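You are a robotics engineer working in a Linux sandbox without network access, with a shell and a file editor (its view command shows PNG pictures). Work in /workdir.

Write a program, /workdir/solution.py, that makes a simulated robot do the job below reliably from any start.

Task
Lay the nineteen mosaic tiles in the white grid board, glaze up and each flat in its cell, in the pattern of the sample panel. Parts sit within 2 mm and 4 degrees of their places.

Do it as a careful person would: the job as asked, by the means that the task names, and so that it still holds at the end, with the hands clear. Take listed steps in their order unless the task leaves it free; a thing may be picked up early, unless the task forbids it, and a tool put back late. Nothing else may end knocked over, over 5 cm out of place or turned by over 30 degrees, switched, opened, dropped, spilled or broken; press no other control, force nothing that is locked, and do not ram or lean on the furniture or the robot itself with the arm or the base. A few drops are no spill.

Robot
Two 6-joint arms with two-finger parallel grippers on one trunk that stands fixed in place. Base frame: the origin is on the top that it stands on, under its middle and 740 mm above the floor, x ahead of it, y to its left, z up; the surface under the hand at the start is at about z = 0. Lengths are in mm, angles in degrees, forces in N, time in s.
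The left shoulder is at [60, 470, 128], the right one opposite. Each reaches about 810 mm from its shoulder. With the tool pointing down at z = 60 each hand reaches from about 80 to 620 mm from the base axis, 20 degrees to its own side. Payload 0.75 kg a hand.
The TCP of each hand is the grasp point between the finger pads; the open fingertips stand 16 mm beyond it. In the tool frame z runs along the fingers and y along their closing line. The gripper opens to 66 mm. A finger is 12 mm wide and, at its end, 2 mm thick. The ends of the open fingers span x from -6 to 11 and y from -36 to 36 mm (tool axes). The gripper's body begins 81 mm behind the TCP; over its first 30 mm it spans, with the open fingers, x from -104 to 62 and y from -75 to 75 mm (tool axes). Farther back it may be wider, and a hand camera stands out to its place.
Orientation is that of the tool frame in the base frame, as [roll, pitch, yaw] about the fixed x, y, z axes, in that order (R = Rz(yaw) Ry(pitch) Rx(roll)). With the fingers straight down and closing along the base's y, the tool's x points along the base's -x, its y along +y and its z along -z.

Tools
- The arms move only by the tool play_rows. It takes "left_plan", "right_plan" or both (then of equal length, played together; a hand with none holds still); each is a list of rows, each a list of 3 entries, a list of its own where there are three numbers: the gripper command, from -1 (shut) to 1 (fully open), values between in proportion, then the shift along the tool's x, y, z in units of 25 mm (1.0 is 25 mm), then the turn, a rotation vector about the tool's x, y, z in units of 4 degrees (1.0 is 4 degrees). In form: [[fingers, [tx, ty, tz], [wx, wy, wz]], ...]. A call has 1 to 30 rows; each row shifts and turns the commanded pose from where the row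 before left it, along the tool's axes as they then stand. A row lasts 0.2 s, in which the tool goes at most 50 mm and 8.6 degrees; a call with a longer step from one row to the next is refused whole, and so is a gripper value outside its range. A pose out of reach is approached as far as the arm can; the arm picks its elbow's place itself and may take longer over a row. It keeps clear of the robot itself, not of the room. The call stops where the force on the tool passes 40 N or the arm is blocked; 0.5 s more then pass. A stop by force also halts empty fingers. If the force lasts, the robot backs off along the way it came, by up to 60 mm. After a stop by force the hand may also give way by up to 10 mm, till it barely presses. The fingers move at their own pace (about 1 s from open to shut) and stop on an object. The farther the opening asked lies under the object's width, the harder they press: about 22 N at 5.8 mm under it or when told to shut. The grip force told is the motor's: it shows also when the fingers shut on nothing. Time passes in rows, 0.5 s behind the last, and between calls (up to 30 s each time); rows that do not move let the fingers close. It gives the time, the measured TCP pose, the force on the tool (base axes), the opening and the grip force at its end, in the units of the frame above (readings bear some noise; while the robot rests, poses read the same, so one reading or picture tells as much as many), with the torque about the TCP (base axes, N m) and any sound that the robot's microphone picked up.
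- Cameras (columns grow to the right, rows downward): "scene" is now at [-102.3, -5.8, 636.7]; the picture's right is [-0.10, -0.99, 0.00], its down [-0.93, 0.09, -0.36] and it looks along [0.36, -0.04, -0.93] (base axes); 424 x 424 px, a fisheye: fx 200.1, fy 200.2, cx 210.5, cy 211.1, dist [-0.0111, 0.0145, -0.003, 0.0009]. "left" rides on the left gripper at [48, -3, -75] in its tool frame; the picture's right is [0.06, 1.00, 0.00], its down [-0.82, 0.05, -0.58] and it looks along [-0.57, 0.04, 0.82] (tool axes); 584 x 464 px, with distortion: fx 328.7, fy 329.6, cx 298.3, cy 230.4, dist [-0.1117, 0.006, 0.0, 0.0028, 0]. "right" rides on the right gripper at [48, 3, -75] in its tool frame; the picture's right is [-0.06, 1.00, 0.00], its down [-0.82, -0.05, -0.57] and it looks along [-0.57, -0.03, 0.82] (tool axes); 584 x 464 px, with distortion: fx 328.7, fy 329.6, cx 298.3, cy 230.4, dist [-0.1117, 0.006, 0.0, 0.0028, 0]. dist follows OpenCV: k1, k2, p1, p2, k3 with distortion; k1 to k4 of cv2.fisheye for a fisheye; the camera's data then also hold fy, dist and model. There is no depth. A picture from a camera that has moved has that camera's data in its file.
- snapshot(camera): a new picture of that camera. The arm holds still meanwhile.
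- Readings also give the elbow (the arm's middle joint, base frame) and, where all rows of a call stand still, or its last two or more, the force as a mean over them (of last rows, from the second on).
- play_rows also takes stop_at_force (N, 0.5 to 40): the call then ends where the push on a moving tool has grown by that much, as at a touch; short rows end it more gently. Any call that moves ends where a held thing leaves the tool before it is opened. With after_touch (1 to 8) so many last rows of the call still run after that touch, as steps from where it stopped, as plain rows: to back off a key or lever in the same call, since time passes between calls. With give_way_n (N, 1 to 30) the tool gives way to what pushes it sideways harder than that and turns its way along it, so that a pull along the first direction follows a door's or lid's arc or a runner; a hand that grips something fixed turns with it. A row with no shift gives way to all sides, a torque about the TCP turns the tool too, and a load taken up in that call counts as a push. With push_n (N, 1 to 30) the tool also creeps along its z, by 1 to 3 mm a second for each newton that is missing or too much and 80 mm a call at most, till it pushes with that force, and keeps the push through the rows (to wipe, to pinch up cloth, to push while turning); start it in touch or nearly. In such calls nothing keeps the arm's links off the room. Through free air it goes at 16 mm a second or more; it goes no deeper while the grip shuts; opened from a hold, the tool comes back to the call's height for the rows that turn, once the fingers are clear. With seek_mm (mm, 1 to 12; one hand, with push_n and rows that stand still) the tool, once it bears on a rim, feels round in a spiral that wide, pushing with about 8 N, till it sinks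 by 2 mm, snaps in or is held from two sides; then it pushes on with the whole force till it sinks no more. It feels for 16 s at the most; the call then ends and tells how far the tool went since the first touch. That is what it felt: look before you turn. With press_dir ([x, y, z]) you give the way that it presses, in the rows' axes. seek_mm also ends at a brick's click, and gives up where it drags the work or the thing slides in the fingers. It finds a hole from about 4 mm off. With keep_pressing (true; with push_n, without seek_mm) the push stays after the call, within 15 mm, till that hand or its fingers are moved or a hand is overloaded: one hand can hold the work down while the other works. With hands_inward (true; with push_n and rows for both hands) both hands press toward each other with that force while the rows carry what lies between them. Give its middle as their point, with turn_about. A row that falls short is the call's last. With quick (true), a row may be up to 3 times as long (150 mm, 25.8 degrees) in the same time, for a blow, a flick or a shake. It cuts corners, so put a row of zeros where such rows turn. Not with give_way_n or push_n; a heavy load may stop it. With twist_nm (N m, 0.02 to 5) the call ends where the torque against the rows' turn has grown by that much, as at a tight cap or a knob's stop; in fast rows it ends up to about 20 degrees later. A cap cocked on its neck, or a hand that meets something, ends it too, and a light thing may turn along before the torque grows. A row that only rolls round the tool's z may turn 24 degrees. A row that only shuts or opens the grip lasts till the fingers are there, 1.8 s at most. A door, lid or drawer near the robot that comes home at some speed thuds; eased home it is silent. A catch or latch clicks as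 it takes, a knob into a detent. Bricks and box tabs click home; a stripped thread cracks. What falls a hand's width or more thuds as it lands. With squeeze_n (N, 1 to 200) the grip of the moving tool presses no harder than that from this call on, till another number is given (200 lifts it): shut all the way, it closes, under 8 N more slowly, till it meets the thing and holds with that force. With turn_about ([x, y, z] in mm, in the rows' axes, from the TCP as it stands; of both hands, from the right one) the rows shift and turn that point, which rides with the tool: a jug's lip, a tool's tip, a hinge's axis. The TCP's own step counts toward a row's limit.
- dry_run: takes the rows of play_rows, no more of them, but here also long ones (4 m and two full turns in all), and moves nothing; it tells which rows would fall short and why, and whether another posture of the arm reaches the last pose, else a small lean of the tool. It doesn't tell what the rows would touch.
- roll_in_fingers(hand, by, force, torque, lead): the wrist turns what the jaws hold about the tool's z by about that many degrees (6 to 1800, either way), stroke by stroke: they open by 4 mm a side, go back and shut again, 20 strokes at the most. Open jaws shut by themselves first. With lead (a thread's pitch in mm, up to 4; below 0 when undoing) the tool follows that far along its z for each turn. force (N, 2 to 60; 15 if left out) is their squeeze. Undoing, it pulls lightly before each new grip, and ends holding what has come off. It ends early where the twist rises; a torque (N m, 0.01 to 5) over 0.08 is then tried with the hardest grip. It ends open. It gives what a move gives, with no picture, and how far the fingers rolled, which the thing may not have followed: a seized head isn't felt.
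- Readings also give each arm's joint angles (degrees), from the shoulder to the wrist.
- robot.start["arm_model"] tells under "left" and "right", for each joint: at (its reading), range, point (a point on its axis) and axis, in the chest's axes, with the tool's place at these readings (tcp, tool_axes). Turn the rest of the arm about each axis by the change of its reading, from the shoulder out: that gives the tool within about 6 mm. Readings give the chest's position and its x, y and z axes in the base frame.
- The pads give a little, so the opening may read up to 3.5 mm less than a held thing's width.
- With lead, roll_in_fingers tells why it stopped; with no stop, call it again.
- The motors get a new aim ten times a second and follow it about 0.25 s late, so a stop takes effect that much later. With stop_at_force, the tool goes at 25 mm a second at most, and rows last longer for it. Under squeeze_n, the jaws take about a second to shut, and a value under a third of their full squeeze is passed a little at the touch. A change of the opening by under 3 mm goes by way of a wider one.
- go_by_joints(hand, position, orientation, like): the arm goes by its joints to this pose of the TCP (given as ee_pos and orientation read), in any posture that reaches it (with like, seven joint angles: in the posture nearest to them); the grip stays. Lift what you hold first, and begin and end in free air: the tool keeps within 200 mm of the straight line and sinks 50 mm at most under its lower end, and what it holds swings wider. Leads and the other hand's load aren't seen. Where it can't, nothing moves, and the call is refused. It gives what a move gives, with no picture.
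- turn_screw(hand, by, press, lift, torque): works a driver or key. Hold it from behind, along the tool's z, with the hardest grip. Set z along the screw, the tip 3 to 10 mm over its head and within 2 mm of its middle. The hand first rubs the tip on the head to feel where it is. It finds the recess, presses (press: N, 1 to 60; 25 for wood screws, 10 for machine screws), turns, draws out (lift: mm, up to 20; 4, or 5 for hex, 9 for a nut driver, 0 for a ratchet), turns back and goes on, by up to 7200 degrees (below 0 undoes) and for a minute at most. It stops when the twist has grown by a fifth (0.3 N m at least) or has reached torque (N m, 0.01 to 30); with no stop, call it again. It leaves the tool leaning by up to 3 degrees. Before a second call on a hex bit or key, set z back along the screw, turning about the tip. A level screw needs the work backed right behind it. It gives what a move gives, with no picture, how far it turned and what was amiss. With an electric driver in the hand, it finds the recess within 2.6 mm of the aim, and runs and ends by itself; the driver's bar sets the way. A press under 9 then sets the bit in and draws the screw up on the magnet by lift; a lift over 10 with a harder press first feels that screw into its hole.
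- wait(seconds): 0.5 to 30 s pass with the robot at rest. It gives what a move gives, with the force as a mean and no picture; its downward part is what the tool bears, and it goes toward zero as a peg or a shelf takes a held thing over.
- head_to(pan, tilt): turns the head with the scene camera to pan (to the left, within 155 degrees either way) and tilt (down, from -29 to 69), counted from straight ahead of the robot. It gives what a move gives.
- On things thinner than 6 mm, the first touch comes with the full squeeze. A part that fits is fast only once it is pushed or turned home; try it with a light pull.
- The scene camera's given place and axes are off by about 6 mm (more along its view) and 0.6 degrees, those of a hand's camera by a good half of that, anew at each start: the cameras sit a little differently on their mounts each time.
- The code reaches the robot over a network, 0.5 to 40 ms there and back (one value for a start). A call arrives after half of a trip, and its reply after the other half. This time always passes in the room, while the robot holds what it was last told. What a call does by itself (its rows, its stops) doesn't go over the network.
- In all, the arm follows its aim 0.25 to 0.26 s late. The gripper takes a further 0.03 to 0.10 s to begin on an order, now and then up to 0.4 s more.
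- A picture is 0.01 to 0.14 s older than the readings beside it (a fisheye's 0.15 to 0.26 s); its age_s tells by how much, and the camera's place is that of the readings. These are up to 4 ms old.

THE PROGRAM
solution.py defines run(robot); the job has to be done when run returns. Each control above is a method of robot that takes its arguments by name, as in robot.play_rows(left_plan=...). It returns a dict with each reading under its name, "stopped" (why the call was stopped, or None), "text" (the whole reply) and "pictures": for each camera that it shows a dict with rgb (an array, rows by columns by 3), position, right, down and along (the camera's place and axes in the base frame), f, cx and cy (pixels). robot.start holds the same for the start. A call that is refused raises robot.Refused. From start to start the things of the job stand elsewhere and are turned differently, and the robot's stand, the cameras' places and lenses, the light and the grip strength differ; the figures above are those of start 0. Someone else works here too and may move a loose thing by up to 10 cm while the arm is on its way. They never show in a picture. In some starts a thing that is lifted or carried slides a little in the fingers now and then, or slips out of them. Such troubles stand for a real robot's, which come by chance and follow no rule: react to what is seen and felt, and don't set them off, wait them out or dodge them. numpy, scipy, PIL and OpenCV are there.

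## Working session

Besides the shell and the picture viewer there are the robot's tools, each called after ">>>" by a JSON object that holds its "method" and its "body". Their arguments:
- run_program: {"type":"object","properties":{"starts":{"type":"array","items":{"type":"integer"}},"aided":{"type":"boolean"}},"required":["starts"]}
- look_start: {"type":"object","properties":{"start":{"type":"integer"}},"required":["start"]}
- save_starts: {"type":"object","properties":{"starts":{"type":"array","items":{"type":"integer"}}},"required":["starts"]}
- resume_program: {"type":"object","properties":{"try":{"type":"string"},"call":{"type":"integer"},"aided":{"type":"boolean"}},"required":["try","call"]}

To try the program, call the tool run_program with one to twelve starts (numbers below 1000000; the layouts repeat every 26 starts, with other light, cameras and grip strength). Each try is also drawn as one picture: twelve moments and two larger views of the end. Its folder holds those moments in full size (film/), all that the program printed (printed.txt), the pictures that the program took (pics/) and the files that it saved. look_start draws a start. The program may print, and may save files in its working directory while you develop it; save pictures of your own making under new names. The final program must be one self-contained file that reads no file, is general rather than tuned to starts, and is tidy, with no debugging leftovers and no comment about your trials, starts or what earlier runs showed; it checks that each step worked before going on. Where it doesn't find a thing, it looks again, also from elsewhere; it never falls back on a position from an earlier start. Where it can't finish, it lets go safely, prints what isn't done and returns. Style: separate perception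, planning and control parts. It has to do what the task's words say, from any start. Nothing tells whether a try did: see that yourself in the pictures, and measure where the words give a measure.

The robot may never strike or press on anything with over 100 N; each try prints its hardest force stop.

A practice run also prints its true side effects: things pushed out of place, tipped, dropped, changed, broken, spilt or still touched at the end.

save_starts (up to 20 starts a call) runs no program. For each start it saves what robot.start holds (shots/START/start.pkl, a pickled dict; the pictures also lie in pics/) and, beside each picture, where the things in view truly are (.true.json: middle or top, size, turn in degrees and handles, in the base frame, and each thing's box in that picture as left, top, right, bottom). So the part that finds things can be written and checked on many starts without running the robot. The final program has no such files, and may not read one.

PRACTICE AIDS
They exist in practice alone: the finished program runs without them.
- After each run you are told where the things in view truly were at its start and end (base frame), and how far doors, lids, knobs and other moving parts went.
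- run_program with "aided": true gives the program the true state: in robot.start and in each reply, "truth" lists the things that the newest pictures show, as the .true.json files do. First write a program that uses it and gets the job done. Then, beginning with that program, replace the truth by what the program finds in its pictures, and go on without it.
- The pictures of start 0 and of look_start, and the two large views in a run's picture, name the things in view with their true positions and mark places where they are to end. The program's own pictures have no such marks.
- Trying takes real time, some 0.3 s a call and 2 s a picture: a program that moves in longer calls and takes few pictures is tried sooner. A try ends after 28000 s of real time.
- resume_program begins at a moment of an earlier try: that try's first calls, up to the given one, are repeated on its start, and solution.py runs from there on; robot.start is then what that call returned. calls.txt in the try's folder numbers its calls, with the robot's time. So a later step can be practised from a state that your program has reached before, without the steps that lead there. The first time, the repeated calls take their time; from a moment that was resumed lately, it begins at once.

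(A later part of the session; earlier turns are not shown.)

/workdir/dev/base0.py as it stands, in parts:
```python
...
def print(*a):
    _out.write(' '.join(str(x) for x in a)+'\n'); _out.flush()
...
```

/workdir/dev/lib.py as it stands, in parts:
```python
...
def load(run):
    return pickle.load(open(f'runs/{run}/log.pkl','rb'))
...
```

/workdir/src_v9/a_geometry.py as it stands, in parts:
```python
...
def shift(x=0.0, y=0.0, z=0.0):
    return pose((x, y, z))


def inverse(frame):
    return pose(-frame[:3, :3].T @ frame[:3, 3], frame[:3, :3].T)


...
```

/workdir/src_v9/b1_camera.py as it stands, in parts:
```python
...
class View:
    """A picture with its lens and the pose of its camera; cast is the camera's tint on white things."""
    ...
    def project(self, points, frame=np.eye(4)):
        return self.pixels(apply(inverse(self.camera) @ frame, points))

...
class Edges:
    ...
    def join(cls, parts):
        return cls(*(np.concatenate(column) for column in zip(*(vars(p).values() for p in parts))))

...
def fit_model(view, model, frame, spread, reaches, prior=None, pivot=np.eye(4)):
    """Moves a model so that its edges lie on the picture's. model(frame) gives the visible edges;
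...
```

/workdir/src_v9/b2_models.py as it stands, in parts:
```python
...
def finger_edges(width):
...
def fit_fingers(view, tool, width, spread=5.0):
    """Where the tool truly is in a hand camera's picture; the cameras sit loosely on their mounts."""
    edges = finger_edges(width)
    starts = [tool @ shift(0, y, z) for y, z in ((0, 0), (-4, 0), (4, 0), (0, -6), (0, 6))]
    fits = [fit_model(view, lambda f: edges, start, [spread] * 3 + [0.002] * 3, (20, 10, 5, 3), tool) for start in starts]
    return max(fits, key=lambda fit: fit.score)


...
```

```bash
cd /workdir && head -24 runs/034_start130/calls.txt; sed -n 12,40p runs/034_start130/out.txt | cut -c1-220; cat src/b2_models.py
```

```text
1 2.7 s go_by_joints
2 4.0 s go_by_joints
3 5.0 s head_to
4 5.1 s snapshot
5 11.8 s play_rows
6 11.9 s snapshot
7 19.4 s play_rows
8 21.2 s play_rows
9 21.2 s snapshot
10 26.1 s play_rows
11 26.2 s snapshot
12 31.5 s play_rows
13 31.5 s snapshot
14 36.6 s play_rows
15 36.7 s snapshot
16 42.0 s play_rows
17 42.1 s snapshot
18 49.9 s play_rows
19 50.7 s go_by_joints
20 55.1 s play_rows
21 55.2 s snapshot
22 63.2 s play_rows
23 63.9 s play_rows
24 63.9 s snapshot
[13]   board fit 0.95 284 rival -0.2 offset 1.9
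[13]   calibrated right 3.7 [-0.9  0.2 -0.3  1.4  0.9 -1.  -0.1 -0.  -0.2] [365.6  94.5  16. ] 89.4 [-5.3 -1.7  5.8]
[15]   board fit 0.97 239 rival -0.11 offset 3.4
[15]   calibrated right 3.3 [-0.9  0.2 -0.2  1.3  0.7 -1.  -0.1  0.1  0.1] [365.4  94.8  16. ] 89.4 [-5.5 -1.7  5.9]
[17]   board fit 0.92 179 rival -0.06 offset 2.1
[17]   calibrated right 3.3 [-1.1  0.3 -0.2  1.4  0.5 -1.4 -0.3  0.1  0. ] [366.9  94.9  16. ] 89.6 [-5.5 -1.7  5.6]
[20] JOINTS left [50.7, 14.1, 0.0, 73.2, -0.1, 102.7, 0.0] [-50.7  14.   73.4   0.1 102.7  -0.1] [310.7 163.9 221.9]
[21]   board fit 0.95 294 rival -0.17 offset 8.4
[21]   calibrated left 3.3 [ 0.4  0.1 -0.1 -0.2  0.6 -2.   0.  -0.  -0. ] [363.2  97.   16. ] 89.9 [-0.7  1.5  3.1]
[22] JOINTS left [60.5, 43.4, 0.0, 46.5, -0.2, 89.7, 147.2] [ -60.6   43.3   46.6    0.2   89.7 -147.3] [331.3  -9.3 105.9]
[23] JOINTS left [60.5, 43.4, 0.0, 46.4, -0.2, 89.7, 147.2] [ -60.6   43.3   46.6    0.2   89.6 -147.3] [331.4  -9.5 106. ]
[24]   board fit 0.95 262 rival -0.2 offset 3.9
[24]   calibrated left 3.3 [ 0.4  0.1 -0.3 -0.1  1.1 -1.9  0.3  0.1  0.6] [363.3  96.9  16. ] 89.9 [-0.7  1.6  3.1]
[25] JOINTS left [53.8, 10.8, 0.0, 100.9, 16.1, 50.5, 132.7] [ -53.8   10.7  100.9  -16.    50.6 -132.7] [295.7  76.  116.7]
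[26]   board fit 0.95 213 rival -0.08 offset 2.4
[26]   calibrated left 3.3 [ 0.4 -0.1  0.  -0.1  1.  -2.1  0.2  0.5  0.8] [362.1  97.6  16. ] 90.0 [-0.6  1.6  3.1]
[27] JOINTS left [38.6, -18.8, 0.0, 126.2, 1.7, 57.9, -10.2] [-38.6 -18.8 126.2  -1.7  57.8  10.1] [289.1 280.8 148.5]
[28] JOINTS left [36.3, -20.5, 0.0, 127.8, 4.5, 57.1, -18.8] [-36.3 -20.6 128.   -4.5  57.   18.8] [286.8 287.2 148.8]
[29]   board fit 0.96 254 rival -0.19 offset 4.4
[29]   calibrated left 3.4 [ 0.3 -0.4  0.3 -0.2  0.8 -2.5  0.7  0.4  0.2] [360.8  97.8  16. ] 90.2 [-0.7  1.6  3.4]
[30] JOINTS left [17.8, 12.2, 0.0, 91.1, 14.1, 79.6, -108.4] [-17.7  12.1  91.2 -14.2  79.5 108.4] [431.1 300.8 146.3]
[31]   board fit 0.98 291 rival -0.19 offset 4.0
[31]   calibrated left 3.4 [ 0.3 -0.5  0.3 -0.4  0.9 -2.5  0.8  0.5  0.1] [360.3  98.   16. ] 90.3 [-0.6  1.5  3.2]
[32] JOINTS left [67.2, 6.8, 0.0, 106.1, -22.4, 55.4, -115.7] [-67.1   6.8 106.1  22.3  55.4 115.7] [279.5 110.5 117.8]
[33]   board fit 0.96 173 rival -0.15 offset 2.1
[33]   calibrated left 3.4 [ 0.4 -0.4  0.3 -0.5  0.9 -2.4  0.6  0.4  0.4] [360.6  97.8  16. ] 90.3 [-0.6  1.6  3. ]
[34] JOINTS left [4.2, -23.9, 0.0, 109.4, -1.5, 96.1, -23.9] [ -4.1 -24.  109.6   1.5  96.   23.9] [286.3 458.8 250.1]
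[35] JOINTS left [-5.6, -30.8, 0.0, 110.4, -0.5, 99.5, -8.4] [  5.6 -30.8 110.5   0.5  99.4   8.3] [254.9 490.8 270.3]
[36] JOINTS left [-5.6, -30.9, 0.0, 110.5, -0.5, 99.5, -8.3] [  5.6 -31.  110.6   0.5  99.5   8.3] [254.1 490.8 270.6]


# ======================================================================
# Perception: the shapes of the fingers, a tile and the grid board
# ======================================================================

FINGERTIP = np.array([4.4, 0.0, 16.0])      # middle of the fingers' ends, in the tool's frame
FINGERTIP_WIDTH = 10.0
FINGER_BACK = np.array([0.225, 0.38, -1.0])  # the edges of a finger, from its end toward the hand
FINGER_PALM = np.array([-0.335, 0.085, -1.0])

TILE_RADIUS = 25.5                           # middle to flat side
TILE_THICKNESS = 10.5                        # a tile's frame lies in the middle of its glazed top
GLAZE_DEPTH = 2.3
GLAZE_ROUNDING = 2.2
GLAZES = {"white": GREY, "green": (0.12, 0.62, 0.26), "blue": (0.06, 0.33, 0.61), "orange": (0.6, 0.35, 0.05)}
CLAY = "clay"                                # the colour of a tile that shows its dark brown back

PITCH = 55.2                                 # the board's frame lies on the floor of its middle cell
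BOARD_HALF = np.array([150.0, 140.0])
BOARD_FLOOR = 16.0
RIB = np.array([[-1.7, 0.0], [-0.5, 3.6], [0.5, 3.6], [1.7, 0.0]])

FLATS = np.array([[np.cos(a), np.sin(a), 0] for a in np.arange(6) * 60 * DEG])
UP = np.array([0.0, 0.0, 1.0])
CELLS = np.array([a * FLATS[0] + b * FLATS[1] for a in range(-2, 3) for b in range(-2, 3) if abs(a + b) <= 2]) * PITCH
NEIGHBOURS = [[next((j for j, other in enumerate(CELLS) if np.linalg.norm(cell + PITCH * flat - other) < 1), None)
               for flat in FLATS] for cell in CELLS]


def hexagon(radius, z=0.0):
    return (FLATS + np.roll(FLATS, 1, 0)) * radius * 2 / 3 + z * UP


TILE_BODY = np.r_[hexagon(TILE_RADIUS), hexagon(TILE_RADIUS, -TILE_THICKNESS)]


def seat(cell):
    """Pose, in the board's frame, of a tile that lies in a cell."""
    return pose(CELLS[cell] + TILE_THICKNESS * UP)


def finger_corners(width, sign):
    half = FINGERTIP_WIDTH / 2
    return FINGERTIP + [half, sign * width / 2, 0], FINGERTIP + [-half, sign * width / 2, 0]


def finger_edges(width):
    parts, steps = [], (np.arange(8)[:, None] + 0.7) / 8.4
    for sign in (-1, 1):
        mirror = np.array([1, sign, 1])
        front, rear = finger_corners(width, sign)
        for start, run, outward in ((front + [0, 0.2 * sign, 0], 20 * FINGER_BACK, (1, 1, 0)),
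                                    (front - [1, 0, 0], rear - front + [2, 0, 0], (0, -1, 0)),
                                    (rear, 25 * FINGER_PALM, (-1, -1, 0))):
            parts.append(Edges.of(start + steps * run * mirror, unit(run * mirror), mirror * outward, RISE))
    return Edges.join(parts)


def finger_outline(width, sign):
    mirror = np.array([1, sign, 1])
    front, rear = finger_corners(width, sign)
    back = np.array([0, 20, 40, 60, 80])[:, None]
    return np.r_[front + back * FINGER_BACK * mirror, rear + back * FINGER_PALM * mirror,
                 [rear + [-20, sign * 45, -75]]]


def tile_edges(eye, colour, near_kind, count=7, slack=0.0):
    """The outline of a tile as seen from a point in its frame. A brown side that faces the eye shows
    as a BAND on the table, by its foot (RISE) in the air, and by its top (FALL) in the board."""
    near_kind = RISE if colour == CLAY else near_kind
    side = np.repeat(np.arange(6), count)
    normal = FLATS[side]
    along = np.cross(UP, normal)
    rim = np.tile(np.linspace(-11, 11, count), 6)[:, None] * along + normal * TILE_RADIUS
    beyond = normal @ eye - TILE_RADIUS
    slant = np.arctan2(np.maximum(-beyond, 0), eye[2] + GLAZE_DEPTH)[:, None]
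    top = rim - normal * GLAZE_ROUNDING * (1 - np.cos(slant)) + UP * (GLAZE_ROUNDING * np.sin(slant) - GLAZE_DEPTH)
    foot = rim - UP * TILE_THICKNESS
    inner = np.where(beyond[:, None] > 0, foot, top) if near_kind == RISE else top
    far_kind, tint = STEP, GLAZES.get(colour, GREY)
    if near_kind == FALL and colour != "white":
        far_kind, tint = FALL, 1.4 * unit(np.subtract(tint, GREY))
    elif near_kind == FALL:                  # white outshines the dark joint around it a little
        inner = inner + 0.15 * normal + 0.8 * np.sin(slant) * UP
    return Edges.of(inner, along, normal, np.where(beyond > 0.06 * eye[2], near_kind, far_kind), foot, tint, side, slack)


def clay_edges(eye):
    """The border of a tile's brown sides and back, as seen from any point in its frame."""
    side, steps = np.repeat(np.arange(6), 4), np.tile(np.linspace(-1, 1, 4), 6)[:, None]
    normal, corner, facing = FLATS[side], hexagon(TILE_RADIUS)[side], FLATS @ eye > TILE_RADIUS
    along = np.cross(UP, normal)
    rim = normal * TILE_RADIUS + 10 * steps * along
    return Edges.join([
        Edges.of(rim - GLAZE_DEPTH * UP, along, UP, RISE)[facing[side]],
        Edges.of(rim - TILE_THICKNESS * UP, along, normal - UP, RISE)[facing[side] != (eye[2] < -TILE_THICKNESS)],
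        Edges.of(corner + (2 * steps - 6.4) * UP, UP, corner, RISE, label=1)[facing[side] != facing[side - 1]]])


def rib_edges(eye, taken):
    """The ribs that have no tile beside them, as dark bands seen from a point in the board's frame."""
    ribs = np.array([(i, k) for i in range(len(CELLS)) for k, j in enumerate(NEIGHBOURS[i])
                     if (j is None or j > i) and i not in taken and j not in taken], int).reshape(-1, 2)
    cell, side = np.repeat(ribs, 4, 0).T
    normal = FLATS[side]
    along = np.cross(UP, normal)
    middle = CELLS[cell] + normal * PITCH / 2 + along * np.tile([-9, -3, 3, 9], len(ribs))[:, None]
    bearing = (RIB[:, 0] - np.sum((eye - middle) * normal, 1)[:, None]) / (eye[2] - RIB[:, 1])
    first, last = RIB[bearing.argmin(1)], RIB[bearing.argmax(1)]
    return Edges.of(middle + normal * first[:, :1] + UP * first[:, 1:], along, normal, BAND,
                    middle + normal * last[:, :1] + UP * last[:, 1:], label=-1)


def rim_edges():
    parts = []
    for axis, sign in itertools.product((0, 1), (-1, 1)):
        outward, along = sign * np.eye(3)[axis], np.eye(3)[1 - axis]
        points = outward * (BOARD_HALF[axis] - 0.4) + np.linspace(-130, 130, 18)[:, None] * along
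        parts.append(Edges.of(points, along, outward, STEP, label=-2, slack=0.8))
    return Edges.join(parts)


def board_edges(view, frame, laid, doubtful=()):
    """The visible edges of the board with its tiles (laid maps cells to colours)."""
    eye = apply(inverse(frame), view.camera[:3, 3])
    covered = view.hidden.copy()
    for cell in [*laid, *doubtful]:
        view.hide(TILE_BODY, frame @ seat(cell), 3, covered)
    low = Edges.join([rib_edges(eye, {*laid, *doubtful}), rim_edges()])
    parts = [low[view.sees(view.project(low.inner, frame), covered) & view.sees(view.project(low.outer, frame), covered)]]
    for cell, colour in laid.items():
        rim = tile_edges(eye - seat(cell)[:3, 3], colour, FALL, 4, 0.35).moved(seat(cell))
        rim.label = np.full(len(rim), cell)
        parts.append(rim[view.sees(view.project(rim.inner, frame))])
    edges = Edges.join(parts)
    return edges[apply(inverse(view.camera) @ frame, edges.inner)[:, 2] > 30]


def fit_board(view, frame, laid, spread, reaches, doubtful=(), pivot=np.eye(4), prior=None):
    return fit_model(view, lambda f: board_edges(view, f, laid, doubtful), frame, spread, reaches, prior, pivot)


def fit_tile(view, frame, colour, spread, reaches, near_kind=BAND, pivot=np.eye(4)):
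    """Fits a tile's outline. Outside the board, far edges get the benefit of the doubt where the picture is burnt out."""
    def model(f):
        edges = tile_edges(apply(inverse(f), view.camera[:3, 3]), colour, near_kind)
        return edges[view.sees(view.project(edges.inner, f))]

    fit = fit_model(view, model, frame, spread, reaches, pivot=pivot)
    if near_kind != FALL:
        burnt_out = ~view.sees(view.project(fit.edges.inner, fit.frame), view.burnt_out)
        fit.support = np.maximum(fit.support, 0.6 * (burnt_out & (fit.edges.kind == STEP)))
    return fit


def fit_fingers(view, tool, width, spread=5.0):
    """Where the tool truly is in a hand camera's picture; the cameras sit loosely on their mounts."""
    edges = finger_edges(width)
    starts = [tool @ shift(0, y, z) for y, z in ((0, 0), (-4, 0), (4, 0), (0, -6), (0, 6))]
    fits = [fit_model(view, lambda f: edges, start, [spread] * 3 + [0.002] * 3, (20, 10, 5, 3), tool) for start in starts]
    return max(fits, key=lambda fit: fit.score)


def hide_fingers(view, tool, width, margin=5):
    for sign in (-1, 1):
        view.hide(finger_outline(width, sign), tool, margin)
```

```bash
cd /workdir && cat src/b1_camera.py; grep -n "def fit_fingers" -A28 src/b3_search.py
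```

```text
# ======================================================================
# Perception: pictures and the fitting of edge models to them
# ======================================================================

class View:
    """A picture with its lens and the pose of its camera; cast is the camera's tint on white things."""

    def __init__(self, picture, cast=1.0):
        self.rgb = np.ascontiguousarray(np.divide(picture["rgb"], cast), dtype=np.float32)
        self.smooth = cv2.GaussianBlur(self.rgb, (0, 0), 0.7)
        self.height, self.width = self.rgb.shape[:2]
        self.focal = np.array([picture["f"], picture.get("fy", picture["f"])])
        self.centre = np.array([picture["cx"], picture["cy"]])
        self.fisheye = picture.get("model") == "fisheye"
        self.distortion = np.array(picture.get("dist", np.zeros(5)), float)
        u, _, v = np.linalg.svd(np.column_stack([picture[k] for k in ("right", "down", "along")]))
        self.camera = pose(picture["position"], u @ v)
        self.hidden = np.zeros((self.height, self.width), np.uint8)
        self.burnt_out = cv2.erode((np.min(picture["rgb"], 2) > 238).astype(np.uint8), np.ones((5, 5)))

    def pixels(self, points):
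        """Pixels of points that are given in the camera's own frame."""
        x, y, z = points[..., 0], points[..., 1], points[..., 2]
        if self.fisheye:
            radius = np.hypot(x, y) + 1e-9
            angle = np.arctan2(radius, z)
            scale = angle * np.polyval(np.r_[self.distortion[::-1], 1], angle ** 2) / radius
            return np.stack([x * scale, y * scale], -1) * self.focal + self.centre
        k1, k2, p1, p2, k3 = self.distortion
        x, y = x / np.maximum(z, 1.0), y / np.maximum(z, 1.0)
        r2 = np.minimum(x * x + y * y, 2.5)
        scale = 1 + r2 * (k1 + r2 * (k2 + r2 * k3))
        bent = np.stack([x * scale + 2 * p1 * x * y + p2 * (r2 + 2 * x * x),
                         y * scale + p1 * (r2 + 2 * y * y) + 2 * p2 * x * y], -1)
        return bent * self.focal + self.centre

    def project(self, points, frame=np.eye(4)):
        return self.pixels(apply(inverse(self.camera) @ frame, points))

    def rays(self, pixels):
        """Directions, in the base frame, in which pixels look."""
        matrix = np.array([[self.focal[0], 0, self.centre[0]], [0, self.focal[1], self.centre[1]], [0, 0, 1]])
        undistort = cv2.fisheye.undistortPoints if self.fisheye else cv2.undistortPoints
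        flat = undistort(np.array(pixels, float).reshape(-1, 1, 2), matrix, self.distortion)[:, 0]
        return unit(np.c_[flat, np.ones(len(flat))]) @ self.camera[:3, :3].T

    def onto_level(self, pixels, z):
        rays, eye = self.rays(pixels), self.camera[:3, 3]
        return eye + rays * ((z - eye[2]) / np.minimum(rays[:, 2], -0.05))[:, None]

    def sample(self, pixels, image=None, border=cv2.BORDER_REPLICATE):
        image = self.smooth if image is None else image
        grid = np.clip(pixels, -9999, 9999).astype(np.float32)
        grid = grid.reshape(-1, grid.shape[-2], 2)
        values = cv2.remap(image, grid[..., 0], grid[..., 1], cv2.INTER_LINEAR, borderMode=border)
        return values.reshape(pixels.shape[:-1] + image.shape[2:])

    def sees(self, pixels, hidden=None):
        hidden = self.hidden if hidden is None else hidden
        column, row = np.round(np.clip(pixels, -9999, 9999)).astype(int).reshape(-1, 2).T
        inside = (column > 2) & (row > 2) & (column < self.width - 3) & (row < self.height - 3)
        free = hidden[np.clip(row, 0, self.height - 1), np.clip(column, 0, self.width - 1)] == 0
        return (inside & free).reshape(pixels.shape[:-1])

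    def hide(self, outline, frame, margin, mask=None):
        """Marks the picture of a convex body as hidden."""
        mask = self.hidden if mask is None else mask
        points = apply(inverse(self.camera) @ frame, outline)
        if points[:, 2].min() > 5:
            hull = cv2.convexHull(np.round(np.clip(self.pixels(points), -4000, 4000)).astype(np.int32))
            cv2.fillConvexPoly(mask, hull, 1)
            if margin:
                cv2.polylines(mask, [hull], True, 1, 2 * margin)


STEP, FALL, BAND, RISE = range(4)
GREY = (1 / 3, 1 / 3, 1 / 3)


@dataclass
class Edges:
    """Points on the edges of a model. Going outward the picture changes in any way (STEP), loses
    a tint (FALL), turns brighter (RISE), or lacks the tint from the inner to the outer point (BAND)."""
    inner: np.ndarray
    outer: np.ndarray
    along: np.ndarray
    outward: np.ndarray
    kind: np.ndarray
    tint: np.ndarray
    label: np.ndarray
    slack: np.ndarray

    @classmethod
    def of(cls, inner, along, outward, kind, outer=None, tint=GREY, label=0, slack=0.0):
        count = len(inner)
        rows = [np.broadcast_to(a, (count, 3)) for a in (inner, inner if outer is None else outer, along, outward)]
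        return cls(*rows, np.broadcast_to(kind, count), np.broadcast_to(tint, (count, 3)),
                   np.broadcast_to(label, count), np.broadcast_to(slack, count))

    @classmethod
    def join(cls, parts):
        return cls(*(np.concatenate(column) for column in zip(*(vars(p).values() for p in parts))))

    def __getitem__(self, index):
        return Edges(*(column[index] for column in vars(self).values()))

    def __len__(self):
        return len(self.inner)

    def moved(self, frame):
        rotation = frame[:3, :3].T
        return Edges(apply(frame, self.inner), apply(frame, self.outer), self.along @ rotation,
                     self.outward @ rotation, self.kind, self.tint, self.label, self.slack)


@dataclass(eq=False)
class Fit:
    frame: np.ndarray
    edges: Edges
    support: np.ndarray
    covariance: np.ndarray

    @property
    def score(self):
        return float(self.support.mean()) if len(self.support) else 0.0


def edge_response(view, frame, edges, reach):
    """For each edge point: its pixel, its outward normal, and how well the picture shows that
    kind of edge at each offset along the normal."""
    at = view.project(edges.inner, frame)
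    tangent = unit(view.project(edges.inner + edges.along, frame) - at)
    normal = tangent[:, ::-1] * [1, -1]
    normal *= np.sign(np.sum(normal * (view.project(edges.inner + edges.outward, frame) - at), 1))[:, None]
    band = np.clip(np.sum(normal * (view.project(edges.outer, frame) - at), 1), 0, 30)
    offsets = np.arange(-reach, reach + 0.01, 0.5)

    def slope(start):
        across = at[:, None] + normal[:, None] * (start[:, None] + np.arange(-reach - 1, reach + 1.01, 0.5))[..., None]
        colours = np.mean([view.sample(across + k * tangent[:, None]) for k in (-2, 0, 2)], 0)
        return colours[:, 4:] - colours[:, :-4], (colours[:, 4:] + colours[:, :-4]) / 2

    spread = np.where(edges.kind == BAND, np.maximum(2.6 - band, 0) / 2, 0)
    change, level = slope(-spread)
    fall = -np.sum(change * edges.tint[:, None], 2) / (level.mean(2) + 30)
    chroma = change - level * (change.sum(2) / (level.sum(2) + 1))[..., None]
    step = np.sqrt(np.mean(change ** 2 + 3 * chroma ** 2, 2)) / (level.mean(2) + 30)
    change, level = slope(band + spread)
    rise = change.mean(2) / (level.mean(2) + 30)
    fall, rise = np.maximum(fall, 0), np.maximum(rise, 0)
    kind = edges.kind[:, None]
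    dark_band = 0.7 * np.sqrt(fall * rise) + 0.25 * fall + 0.05 * rise
    strength = np.select([kind == STEP, kind == FALL, kind == BAND], [step, fall, dark_band], rise)
    return at, normal, offsets, strength


def best_offsets(offsets, strength, width):
    """The most likely peak of each response, and how distinct it is (0 to 1)."""
    peak = np.zeros_like(strength, bool)
    peak[:, 1:-1] = (strength[:, 1:-1] >= strength[:, :-2]) & (strength[:, 1:-1] > strength[:, 2:])
    liked = peak * np.sqrt(strength) * np.exp(-0.5 * (offsets / width) ** 2)
    rows, k = np.arange(len(strength)), np.clip(liked.argmax(1), 1, len(offsets) - 2)
    before, top, after = (strength[rows, k + d] for d in (-1, 0, 1))
    fine = np.clip(0.5 * (before - after) / np.minimum(before - 2 * top + after, -1e-9), -0.5, 0.5)
    return offsets[k] + 0.5 * fine, peak[rows, k] * top ** 2 / (top ** 2 + 0.04 ** 2)


def fit_model(view, model, frame, spread, reaches, prior=None, pivot=np.eye(4)):
    """Moves a model so that its edges lie on the picture's. model(frame) gives the visible edges;
    spread holds the standard deviations of the prior pose, about the pivot in the model's frame."""
    prior = frame if prior is None else prior
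    stiffness = np.diag(1 / np.square(spread))
    covariance = np.linalg.inv(stiffness)
    for reach in reaches:
        edges = model(frame)
        if len(edges) < 4:
            return Fit(frame, edges, np.zeros(len(edges)), covariance)
        at, normal, offsets, strength = edge_response(view, frame, edges, reach)
        offset, clarity = best_offsets(offsets, strength, 0.7 * reach)
        wanted = np.sum(at * normal, 1) + offset
        local = apply(inverse(pivot), edges.inner)
        frame = frame @ pivot
        slopes = np.column_stack([np.sum((view.project(local, frame @ motion(e * h)) - at) * normal, 1) / h
                                  for e, h in zip(np.eye(6), [0.01] * 3 + [1e-4] * 3)])
        noise = np.hypot(1.0, edges.slack * np.linalg.norm(slopes[:, :3], axis=1))
        for scale in np.geomspace(max(reach / 2, 1.0), max(reach / 8, 0.8), 4):
            residual = wanted - np.sum(view.project(local, frame) * normal, 1)
            weight = clarity / (1 + (residual / (scale * noise)) ** 2) ** 1.5 / noise ** 2
            pull = inverse(frame) @ prior @ pivot
            covariance = np.linalg.inv(slopes.T @ (slopes * weight[:, None]) + stiffness)
            frame = frame @ motion(covariance @ (slopes.T @ (weight * residual)
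                                                 + stiffness @ np.r_[pull[:3, 3], rotation_vector(pull)]))
        residual = wanted - np.sum(view.project(local, frame) * normal, 1)
        frame = frame @ inverse(pivot)
    return Fit(frame, edges, clarity * np.exp(-0.5 * (residual / (1.2 * noise)) ** 2), covariance)
```

```bash
cd /workdir && cat > dev/t94.py <<'EOF'
import sys,pickle,glob
src=''.join(open(f).read() for f in sorted(glob.glob('src/*.py')))
def trace(*a): pass
exec(src)
L=pickle.load(open('runs/034_start135/log.pkl','rb'))
def mk(l):
    rgb=cv2.imdecode(np.frombuffer(l['png'],np.uint8),1)
    c=l['camera']; p=dict(l['lens'],rgb=rgb,position=c[:3,3],right=c[:3,0],down=c[:3,1],along=c[:3,2])
    return View(p)
ims=[]
for l in L['looks'][:14]:
    v=mk(l); f=fit_fingers(v,l['tool'],l['width'])
    print(l['call'],l['side'],round(f.score,2),(inverse(l['tool'])@f.frame)[:3,3].round(1),f.support.reshape(6,8).mean(1).round(2),l['width'])
    if l['side']=='left' and len(ims)<4 or l['call']==6:
        im=v.rgb.clip(0,255).astype(np.uint8).copy(); im=cv2.resize(im,None,fx=1.3,fy=1.3)
        for fr,c in ((l['tool'],(255,0,0)),(f.frame,(0,255,0))):
            for p in v.project(f.edges.inner,fr): cv2.circle(im,tuple(np.round(p*1.3).astype(int)),1,c,-1)
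        ims.append(im)
cv2.imwrite('v/a.png',np.vstack([np.hstack(ims[:2]),np.hstack(ims[2:4])])[...,::-1])
EOF
rm -f v/a.png; python3 dev/t94.py
```

```text
6 right 0.99 [ 0.2  3.3 -3.7] [0.98 0.99 0.99 0.97 0.99 0.99] 65.9
9 right 0.97 [ 0. -0. -0.] [0.96 0.99 0.94 0.96 1.   0.98] 65.9
11 right 0.99 [ 0.   0.  -0.1] [0.97 1.   0.99 0.98 1.   0.99] 65.9
13 right 0.98 [0. 0. 0.] [0.98 0.99 0.99 0.94 1.   0.99] 65.9
16 right 0.95 [-0.  -0.1  0.2] [0.93 1.   0.99 0.94 0.94 0.87] 65.9
18 right 0.98 [-0.   0.   0.2] [0.98 1.   0.99 0.94 1.   0.99] 65.9
23 left 0.38 [-3.8  0.2 14.5] [0.13 0.85 0.25 0.42 0.23 0.43] 65.8
25 left 0.29 [-3.9 -0.8  4.2] [0.17 0.02 0.38 0.01 0.41 0.71] 65.8
27 left 0.4 [-4.3 -0.7  3.8] [0.26 0.43 0.3  0.01 0.54 0.88] 65.8
30 left 0.4 [-3.1  4.   2.5] [0.1  0.95 0.72 0.21 0.   0.44] 65.8
32 left 0.5 [-5.1 -0.7 -4.4] [0.2  0.28 0.64 0.07 0.87 0.91] 65.8
34 left 0.47 [ -3.1   5.1 -10.5] [0.99 0.96 0.53 0.   0.31 0.02] 65.8
41 right 0.97 [0. 0. 0.] [0.88 0.99 0.99 0.97 0.99 0.99] 65.9
44 right 0.98 [-0.  -0.  -0.1] [0.97 1.   0.97 0.96 1.   0.98] 65.9
```

View /workdir/v/a.png

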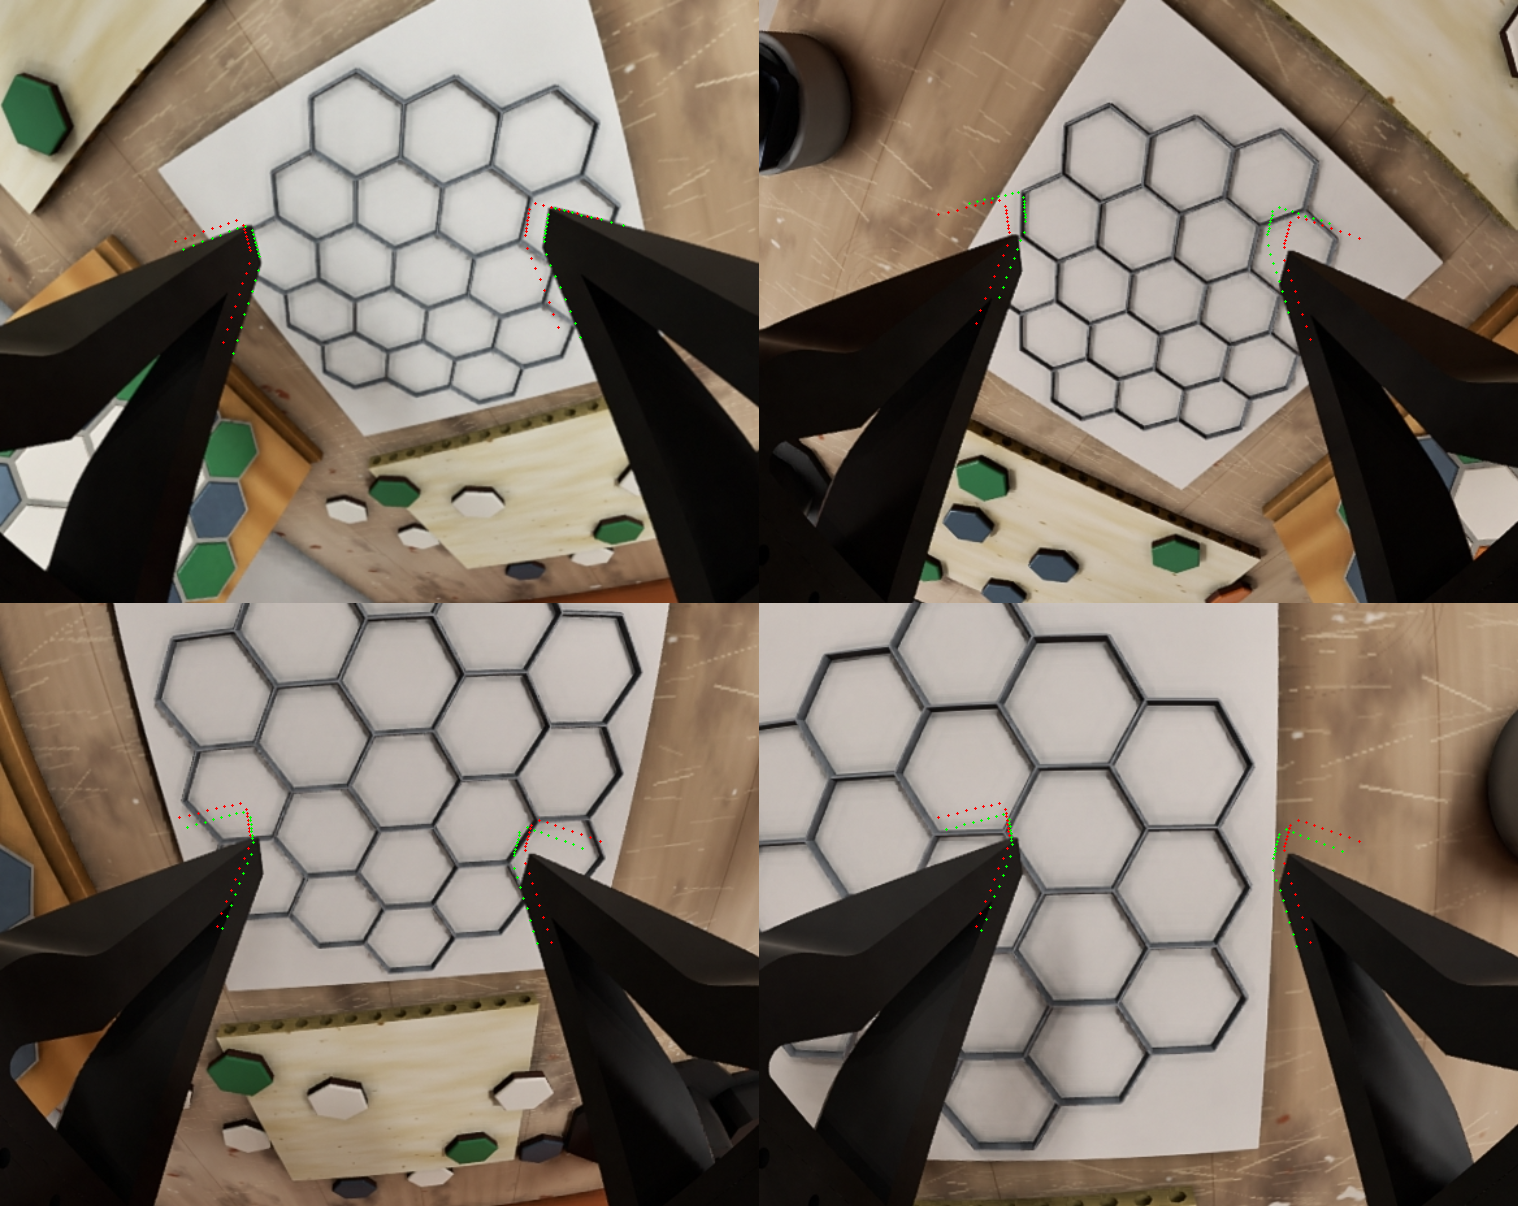

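```bash
cd /workdir && ls shots | wc -l && ls shots | tr '\n' ' ' && cat > dev/t95.py <<'EOF'
import sys,pickle,glob,time
src=''.join(open(f).read() for f in sorted(glob.glob('src/*.py')))
def trace(*a): pass
exec(src)
def mk(l):
    rgb=cv2.imdecode(np.frombuffer(l['png'],np.uint8),1)
    c=l['camera']; p=dict(l['lens'],rgb=rgb,position=c[:3,3],right=c[:3,0],down=c[:3,1],along=c[:3,2])
    return View(p)
def ff(view, tool, width, spread=8.0):
    edges = finger_edges(width)
    starts = [tool @ shift(*o) for o in itertools.product((0,-7,7,-14,14),(0,-7,7),(0,))]
    fits = [fit_model(view, lambda f: edges, start, [spread] * 3 + [0.002] * 3, (20, 10, 5, 3), tool) for start in starts]
    return max(fits, key=lambda fit: fit.score), sum(f.score>0.8 for f in fits)
L=pickle.load(open('runs/034_start135/log.pkl','rb'))
for l in L['looks'][:12]:
    v=mk(l); t=time.time(); f,n=ff(v,l['tool'],l['width'])
    print(l['call'],l['side'],round(f.score,2),(inverse(l['tool'])@f.frame)[:3,3].round(1),f.support.reshape(6,8).mean(1).round(2),n,round(time.time()-t,2))
EOF
python3 dev/t95.py; grep -h "calibrated" runs/0[2-3]*/out.txt | awk '{print $(NF-2),$(NF-1),$NF}' | tr -d '[]' | python3 -c "
import sys,numpy as np
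A=[]
for l in sys.stdin:
    try: A.append([float(x) for x in l.split()])
    except: pass
A=np.array([a for a in A if len(a)==3]); print(len(A),A.mean(0),A.std(0),A.min(0),A.max(0))"
```

```text
46
0 1 10 11 12 13 14 15 16 17 18 19 2 20 200 201 202 203 204 205 206 207 208 209 21 210 211 212 213 214 215 216 217 218 219 22 23 24 25 3 4 5 6 7 8 9 6 right 0.99 [ 0.2  3.3 -3.7] [0.99 0.99 0.99 0.97 1.   0.99] 2 0.18
9 right 0.97 [ 0. -0. -0.] [0.97 0.99 0.94 0.95 1.   0.98] 3 0.18
11 right 0.99 [ 0.   0.  -0.1] [0.97 1.   0.99 0.98 1.   0.99] 3 0.21
13 right 0.98 [0. 0. 0.] [0.98 0.99 0.99 0.94 1.   0.99] 2 0.2
16 right 0.94 [-0.  -0.1  0.2] [0.93 1.   0.99 0.93 0.94 0.87] 2 0.24
18 right 0.98 [-0.   0.   0.2] [0.98 1.   0.99 0.94 1.   0.99] 2 0.19
23 left 0.98 [-9.1  1.6  0.8] [0.96 1.   0.98 0.98 0.99 0.98] 2 0.17
25 left 0.95 [-9.1  1.7  0.9] [0.78 1.   0.97 0.97 0.99 0.98] 3 0.19
27 left 0.98 [-9.1  1.7  1.2] [0.95 0.98 0.99 0.98 0.99 0.98] 3 0.19
30 left 0.97 [-9.1  1.6  1.1] [0.91 1.   0.98 0.99 0.92 0.99] 3 0.19
32 left 0.95 [-9.1  1.6  0.9] [0.82 0.99 0.98 0.98 0.95 0.99] 2 0.18
34 left 0.98 [-9.1  1.7  0.9] [0.94 0.99 0.98 0.97 0.99 0.98] 3 0.19
549 [-0.07030965 -0.06775956 -0.04098361] [2.66227304 2.5156991  2.96672127] [-7.1 -6.2 -6.3] [7.2 6.3 7.4]
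```

```bash
cd /workdir && cat > solution.py <<'EOF'
def run(robot):
    for k, v in robot.start.items():
        if k not in ("pictures", "arm_model", "text", "truth"):
            print(k, v)
    print(robot.start.get("text"))
EOF
ls runs/033_start130/film runs/033_start130/pics | head -50
```

```text
runs/033_start130/film:
00_0s.png
01_5s.png
02_12s.png
03_20s.png
04_33s.png
05_38s.png
06_52s.png
07_58s.png
08_72s.png
09_78s.png
10_90s.png
11_92s.png

runs/033_start130/pics:
000_left.json
000_left.png
000_right.json
000_right.png
000_scene.json
000_scene.png
005_scene.json
005_scene.png
008_right.json
008_right.png
012_right.json
012_right.png
015_right.json
015_right.png
018_right.json
018_right.png
021_right.json
021_right.png
024_right.json
024_right.png
```

>>> {"method": "resume_program", "body": {"try": "033_start130", "call": 20}}

```text
start 130: the program ran to its end; ended at 57 s after 0 calls; force stops 0; side effects: none; picture: runs/035_start130/film.png
truly, at the start (base frame, mm): grid board middle [363.0, 96.0, 10.0], turned -90.0 degrees; mosaic tile middle [450.0, -285.0, 20.0], turned 26.0 degrees; mosaic tile middle [274.0, 511.0, 20.0], turned -168.0 degrees; mosaic tile middle [556.0, 303.0, 5.0], turned -69.0 degrees; mosaic tile middle [554.0, -252.0, 20.0], turned -143.0 degrees; mosaic tile middle [336.0, 413.0, 20.0], turned 125.0 degrees; mosaic tile middle [372.0, 287.0, 20.0], turned -94.0 degrees; mosaic tile middle [290.0, -226.0, 20.0], turned -149.0 degrees; mosaic tile middle [419.0, -381.0, 14.0], turned -134.0 degrees; mosaic tile middle [544.0, -139.0, 20.0], turned -98.0 degrees; mosaic tile middle [191.0, 350.0, 5.0], turned -136.0 degrees; mosaic tile middle [247.0, -123.0, 20.0], turned -176.0 degrees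; mosaic tile middle [624.0, -150.0, 5.0], turned -161.0 degrees; mosaic tile middle [193.0, -259.0, 5.0], turned -139.0 degrees; mosaic tile middle [303.0, -403.0, 5.0], turned -36.0 degrees; mosaic tile middle [457.0, 418.0, 20.0], turned -97.0 degrees
truly, at the end (base frame, mm): grid board middle [363.0, 96.0, 10.0], turned -90.0 degrees; mosaic tile middle [450.0, -285.0, 20.0], turned 26.0 degrees; mosaic tile middle [274.0, 511.0, 20.0], turned -168.0 degrees; mosaic tile middle [556.0, 303.0, 5.0], turned -69.0 degrees; mosaic tile middle [554.0, -252.0, 20.0], turned -143.0 degrees; mosaic tile middle [336.0, 413.0, 20.0], turned 125.0 degrees; mosaic tile middle [372.0, 287.0, 20.0], turned -94.0 degrees; mosaic tile middle [290.0, -226.0, 20.0], turned -149.0 degrees; mosaic tile middle [419.0, -381.0, 14.0], turned -134.0 degrees; mosaic tile middle [544.0, -139.0, 20.0], turned -98.0 degrees; mosaic tile middle [191.0, 350.0, 5.0], turned -136.0 degrees; mosaic tile middle [247.0, -123.0, 20.0], turned -176.0 degrees; mosaic tile middle [624.0, -150.0, 5.0], turned -161.0 degrees; mosaic tile middle [193.0, -259.0, 5.0], turned -139.0 degrees; mosaic tile middle [303.0, -403.0, 5.0], turned -36.0 degrees; mosaic tile middle [457.0, 418.0, 20.0], turned -97.0 degrees
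stopped None
t 57.4
left_ee_pos [386.3, 76.1, 252.4]
left_orientation [-179.8, 0.6, 131.1]
left_wrist_force [10.9, -11.5, 13.5]
left_wrist_torque [-0.28, -0.17, -0.02]
left_gripper_width 65.9
left_gripper_force 0.0
left_joint angles [50.3, 50.9, 0.0, 1.9, 0.2, 126.6, 1.5]
left_elbow [234.2, 263.7, 271.1]
right_ee_pos [249.8, -492.4, 269.0]
right_orientation [-178.6, 0.2, 179.3]
right_wrist_force [7.2, 0.6, 3.2]
right_wrist_torque [-0.05, -0.22, -0.03]
right_gripper_width 65.9
right_gripper_force 0.0
right_joint angles [-5.3, -31.3, 0.0, 111.1, -1.4, 100.0, -4.9]
right_elbow [-46.0, -459.3, 416.4]
left joints allow a turn about the tool's z of [170.0, -170.0]
chest position [0.1, 0.0, 128.0]
chest axes [[1.0, 0.0, 0.0], [0.0, 1.0, 0.0], [0.0, 0.0, 1.0]]
head pan, tilt [0.0, 54.9]
t: 57.4
left_ee_pos: [386.3, 76.1, 252.4]
left_orientation: [-179.8, 0.6, 131.1]
left_wrist_force: [10.9, -11.5, 13.5]
left_wrist_torque: [-0.28, -0.17, -0.02]
left_gripper_width: 65.9
left_gripper_force: 0.0
left_joint angles: [50.3, 50.9, 0.0, 1.9, 0.2, 126.6, 1.5]
left_elbow: [234.2, 263.7, 271.1]
right_ee_pos: [249.8, -492.4, 269.0]
right_orientation: [-178.6, 0.2, 179.3]
right_wrist_force: [7.2, 0.6, 3.2]
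right_wrist_torque: [-0.05, -0.22, -0.03]
right_gripper_width: 65.9
right_gripper_force: 0.0
right_joint angles: [-5.3, -31.3, 0.0, 111.1, -1.4, 100.0, -4.9]
right_elbow: [-46.0, -459.3, 416.4]
left joints allow a turn about the tool's z of: [170.0, -170.0]
chest position: [0.1, 0.0, 128.0]
chest axes: [[1.0, 0.0, 0.0], [0.0, 1.0, 0.0], [0.0, 0.0, 1.0]]
head pan, tilt: [0.0, 54.9]
```

>>> {"method": "resume_program", "body": {"try": "033_start130", "call": 1}}

```text
start 130: the program ran to its end; ended at 3 s after 0 calls; force stops 0; side effects: none; picture: runs/036_start130/film.png
truly, at the start (base frame, mm): grid board middle [363.0, 96.0, 10.0], turned -90.0 degrees; mosaic tile middle [450.0, -285.0, 20.0], turned 26.0 degrees; mosaic tile middle [274.0, 511.0, 20.0], turned -168.0 degrees; mosaic tile middle [556.0, 303.0, 5.0], turned -69.0 degrees; mosaic tile middle [554.0, -252.0, 20.0], turned -143.0 degrees; mosaic tile middle [336.0, 413.0, 20.0], turned 125.0 degrees; mosaic tile middle [372.0, 287.0, 20.0], turned -94.0 degrees; mosaic tile middle [290.0, -226.0, 20.0], turned -149.0 degrees; mosaic tile middle [419.0, -381.0, 14.0], turned -134.0 degrees; mosaic tile middle [544.0, -139.0, 20.0], turned -98.0 degrees; mosaic tile middle [191.0, 350.0, 5.0], turned -136.0 degrees; mosaic tile middle [247.0, -123.0, 20.0], turned -176.0 degrees; mosaic tile middle [624.0, -150.0, 5.0], turned -161.0 degrees; mosaic tile middle [193.0, -259.0, 5.0], turned -139.0 degrees; mosaic tile middle [303.0, -403.0, 5.0], turned -36.0 degrees; mosaic tile middle [457.0, 418.0, 20.0], turned -97.0 degrees
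truly, at the end (base frame, mm): grid board middle [363.0, 96.0, 10.0], turned -90.0 degrees; mosaic tile middle [450.0, -285.0, 20.0], turned 26.0 degrees; mosaic tile middle [274.0, 511.0, 20.0], turned -168.0 degrees; mosaic tile middle [556.0, 303.0, 5.0], turned -69.0 degrees; mosaic tile middle [554.0, -252.0, 20.0], turned -143.0 degrees; mosaic tile middle [336.0, 413.0, 20.0], turned 125.0 degrees; mosaic tile middle [372.0, 287.0, 20.0], turned -94.0 degrees; mosaic tile middle [290.0, -226.0, 20.0], turned -149.0 degrees; mosaic tile middle [419.0, -381.0, 14.0], turned -134.0 degrees; mosaic tile middle [544.0, -139.0, 20.0], turned -98.0 degrees; mosaic tile middle [191.0, 350.0, 5.0], turned -136.0 degrees; mosaic tile middle [247.0, -123.0, 20.0], turned -176.0 degrees; mosaic tile middle [624.0, -150.0, 5.0], turned -161.0 degrees; mosaic tile middle [193.0, -259.0, 5.0], turned -139.0 degrees; mosaic tile middle [363.0, 546.0, 20.0], turned 60.0 degrees; mosaic tile middle [303.0, -403.0, 5.0], turned -36.0 degrees
stopped None
t 2.9
left_ee_pos [427.3, 113.8, 251.7]
left_orientation [-179.6, 0.3, -179.9]
left_wrist_force [3.1, -2.5, -4.8]
left_wrist_torque [-0.14, -0.28, 0.09]
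left_gripper_width 65.9
left_gripper_force 0.0
left_joint angles [44.1, 51.1, 0.0, 1.8, 0.1, 126.7, 44.2]
left_elbow [255.2, 283.7, 270.1]
right_ee_pos [350.2, -421.3, 309.8]
right_orientation [-179.7, -0.4, -179.9]
right_wrist_force [2.3, -0.4, 3.0]
right_wrist_torque [0.0, 0.29, 0.04]
right_gripper_width 65.9
right_gripper_force 0.0
right_joint angles [9.6, -10.2, 0.0, 85.6, -0.2, 105.1, 9.5]
right_elbow [65.3, -468.9, 435.5]
chest position [0.1, 0.0, 128.0]
chest axes [[1.0, 0.0, 0.0], [0.0, 1.0, 0.0], [0.0, 0.0, 1.0]]
head pan, tilt [-1.1, 59.0]
t: 2.9
left_ee_pos: [427.3, 113.8, 251.7]
left_orientation: [-179.6, 0.3, -179.9]
left_wrist_force: [3.1, -2.5, -4.8]
left_wrist_torque: [-0.14, -0.28, 0.09]
left_gripper_width: 65.9
left_gripper_force: 0.0
left_joint angles: [44.1, 51.1, 0.0, 1.8, 0.1, 126.7, 44.2]
left_elbow: [255.2, 283.7, 270.1]
right_ee_pos: [350.2, -421.3, 309.8]
right_orientation: [-179.7, -0.4, -179.9]
right_wrist_force: [2.3, -0.4, 3.0]
right_wrist_torque: [0.0, 0.29, 0.04]
right_gripper_width: 65.9
right_gripper_force: 0.0
right_joint angles: [9.6, -10.2, 0.0, 85.6, -0.2, 105.1, 9.5]
right_elbow: [65.3, -468.9, 435.5]
chest position: [0.1, 0.0, 128.0]
chest axes: [[1.0, 0.0, 0.0], [0.0, 1.0, 0.0], [0.0, 0.0, 1.0]]
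head pan, tilt: [-1.1, 59.0]
```

```bash
cd /workdir && cat > solution.py <<'EOF'
def run(robot):
    def show(r):
        print(r["stopped"], r["left_ee_pos"], r["left_joint angles"], r["t"])
        print(" | ".join(l for l in r["text"].split("\n") if not l.startswith(("left_", "right_", "chest", "head", "t:"))))
    show(robot.start)
    for like in (None, [-6, -30, 0, 110, 0, 100, -6]):
        try:
            kw = {} if like is None else dict(like=like)
            show(robot.go_by_joints(hand="left", position=[250, 490, 270], orientation=[180, 0, 180], **kw))
        except robot.Refused as e:
            print("refused", e)
EOF
```

```text
(no output)
```

>>> {"method": "resume_program", "body": {"try": "033_start130", "call": 1}}

```text
start 130: the program ran to its end; ended at 4 s after 2 calls; force stops 0; side effects: none; picture: runs/037_start130/film.png
truly, at the start (base frame, mm): grid board middle [363.0, 96.0, 10.0], turned -90.0 degrees; mosaic tile middle [450.0, -285.0, 20.0], turned 26.0 degrees; mosaic tile middle [274.0, 511.0, 20.0], turned -168.0 degrees; mosaic tile middle [556.0, 303.0, 5.0], turned -69.0 degrees; mosaic tile middle [554.0, -252.0, 20.0], turned -143.0 degrees; mosaic tile middle [336.0, 413.0, 20.0], turned 125.0 degrees; mosaic tile middle [372.0, 287.0, 20.0], turned -94.0 degrees; mosaic tile middle [290.0, -226.0, 20.0], turned -149.0 degrees; mosaic tile middle [419.0, -381.0, 14.0], turned -134.0 degrees; mosaic tile middle [544.0, -139.0, 20.0], turned -98.0 degrees; mosaic tile middle [191.0, 350.0, 5.0], turned -136.0 degrees; mosaic tile middle [247.0, -123.0, 20.0], turned -176.0 degrees; mosaic tile middle [624.0, -150.0, 5.0], turned -161.0 degrees; mosaic tile middle [193.0, -259.0, 5.0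], turned -139.0 degrees; mosaic tile middle [303.0, -403.0, 5.0], turned -36.0 degrees; mosaic tile middle [457.0, 418.0, 20.0], turned -97.0 degrees
truly, at the end (base frame, mm): grid board middle [363.0, 96.0, 10.0], turned -90.0 degrees; mosaic tile middle [450.0, -285.0, 20.0], turned 26.0 degrees; mosaic tile middle [274.0, 511.0, 20.0], turned -168.0 degrees; mosaic tile middle [556.0, 303.0, 5.0], turned -69.0 degrees; mosaic tile middle [554.0, -252.0, 20.0], turned -143.0 degrees; mosaic tile middle [336.0, 413.0, 20.0], turned 125.0 degrees; mosaic tile middle [372.0, 287.0, 20.0], turned -94.0 degrees; mosaic tile middle [290.0, -226.0, 20.0], turned -149.0 degrees; mosaic tile middle [419.0, -381.0, 14.0], turned -134.0 degrees; mosaic tile middle [544.0, -139.0, 20.0], turned -98.0 degrees; mosaic tile middle [191.0, 350.0, 5.0], turned -136.0 degrees; mosaic tile middle [247.0, -123.0, 20.0], turned -176.0 degrees; mosaic tile middle [624.0, -150.0, 5.0], turned -161.0 degrees; mosaic tile middle [193.0, -259.0, 5.0], turned -139.0 degrees; mosaic tile middle [363.0, 546.0, 20.0], turned 60.0 degrees; mosaic tile middle [303.0, -403.0, 5.0], turned -36.0 degrees
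None [427.3, 113.8, 251.7] [44.1, 51.1, 0.0, 1.8, 0.1, 126.7, 44.2] 2.9

None [427.3, 113.9, 252.1] [44.1, 51.0, 0.0, 1.8, 0.1, 126.7, 44.2] 3.6

None [427.1, 113.7, 252.5] [44.1, 51.0, 0.0, 1.7, 0.1, 126.7, 44.2] 4.3
```

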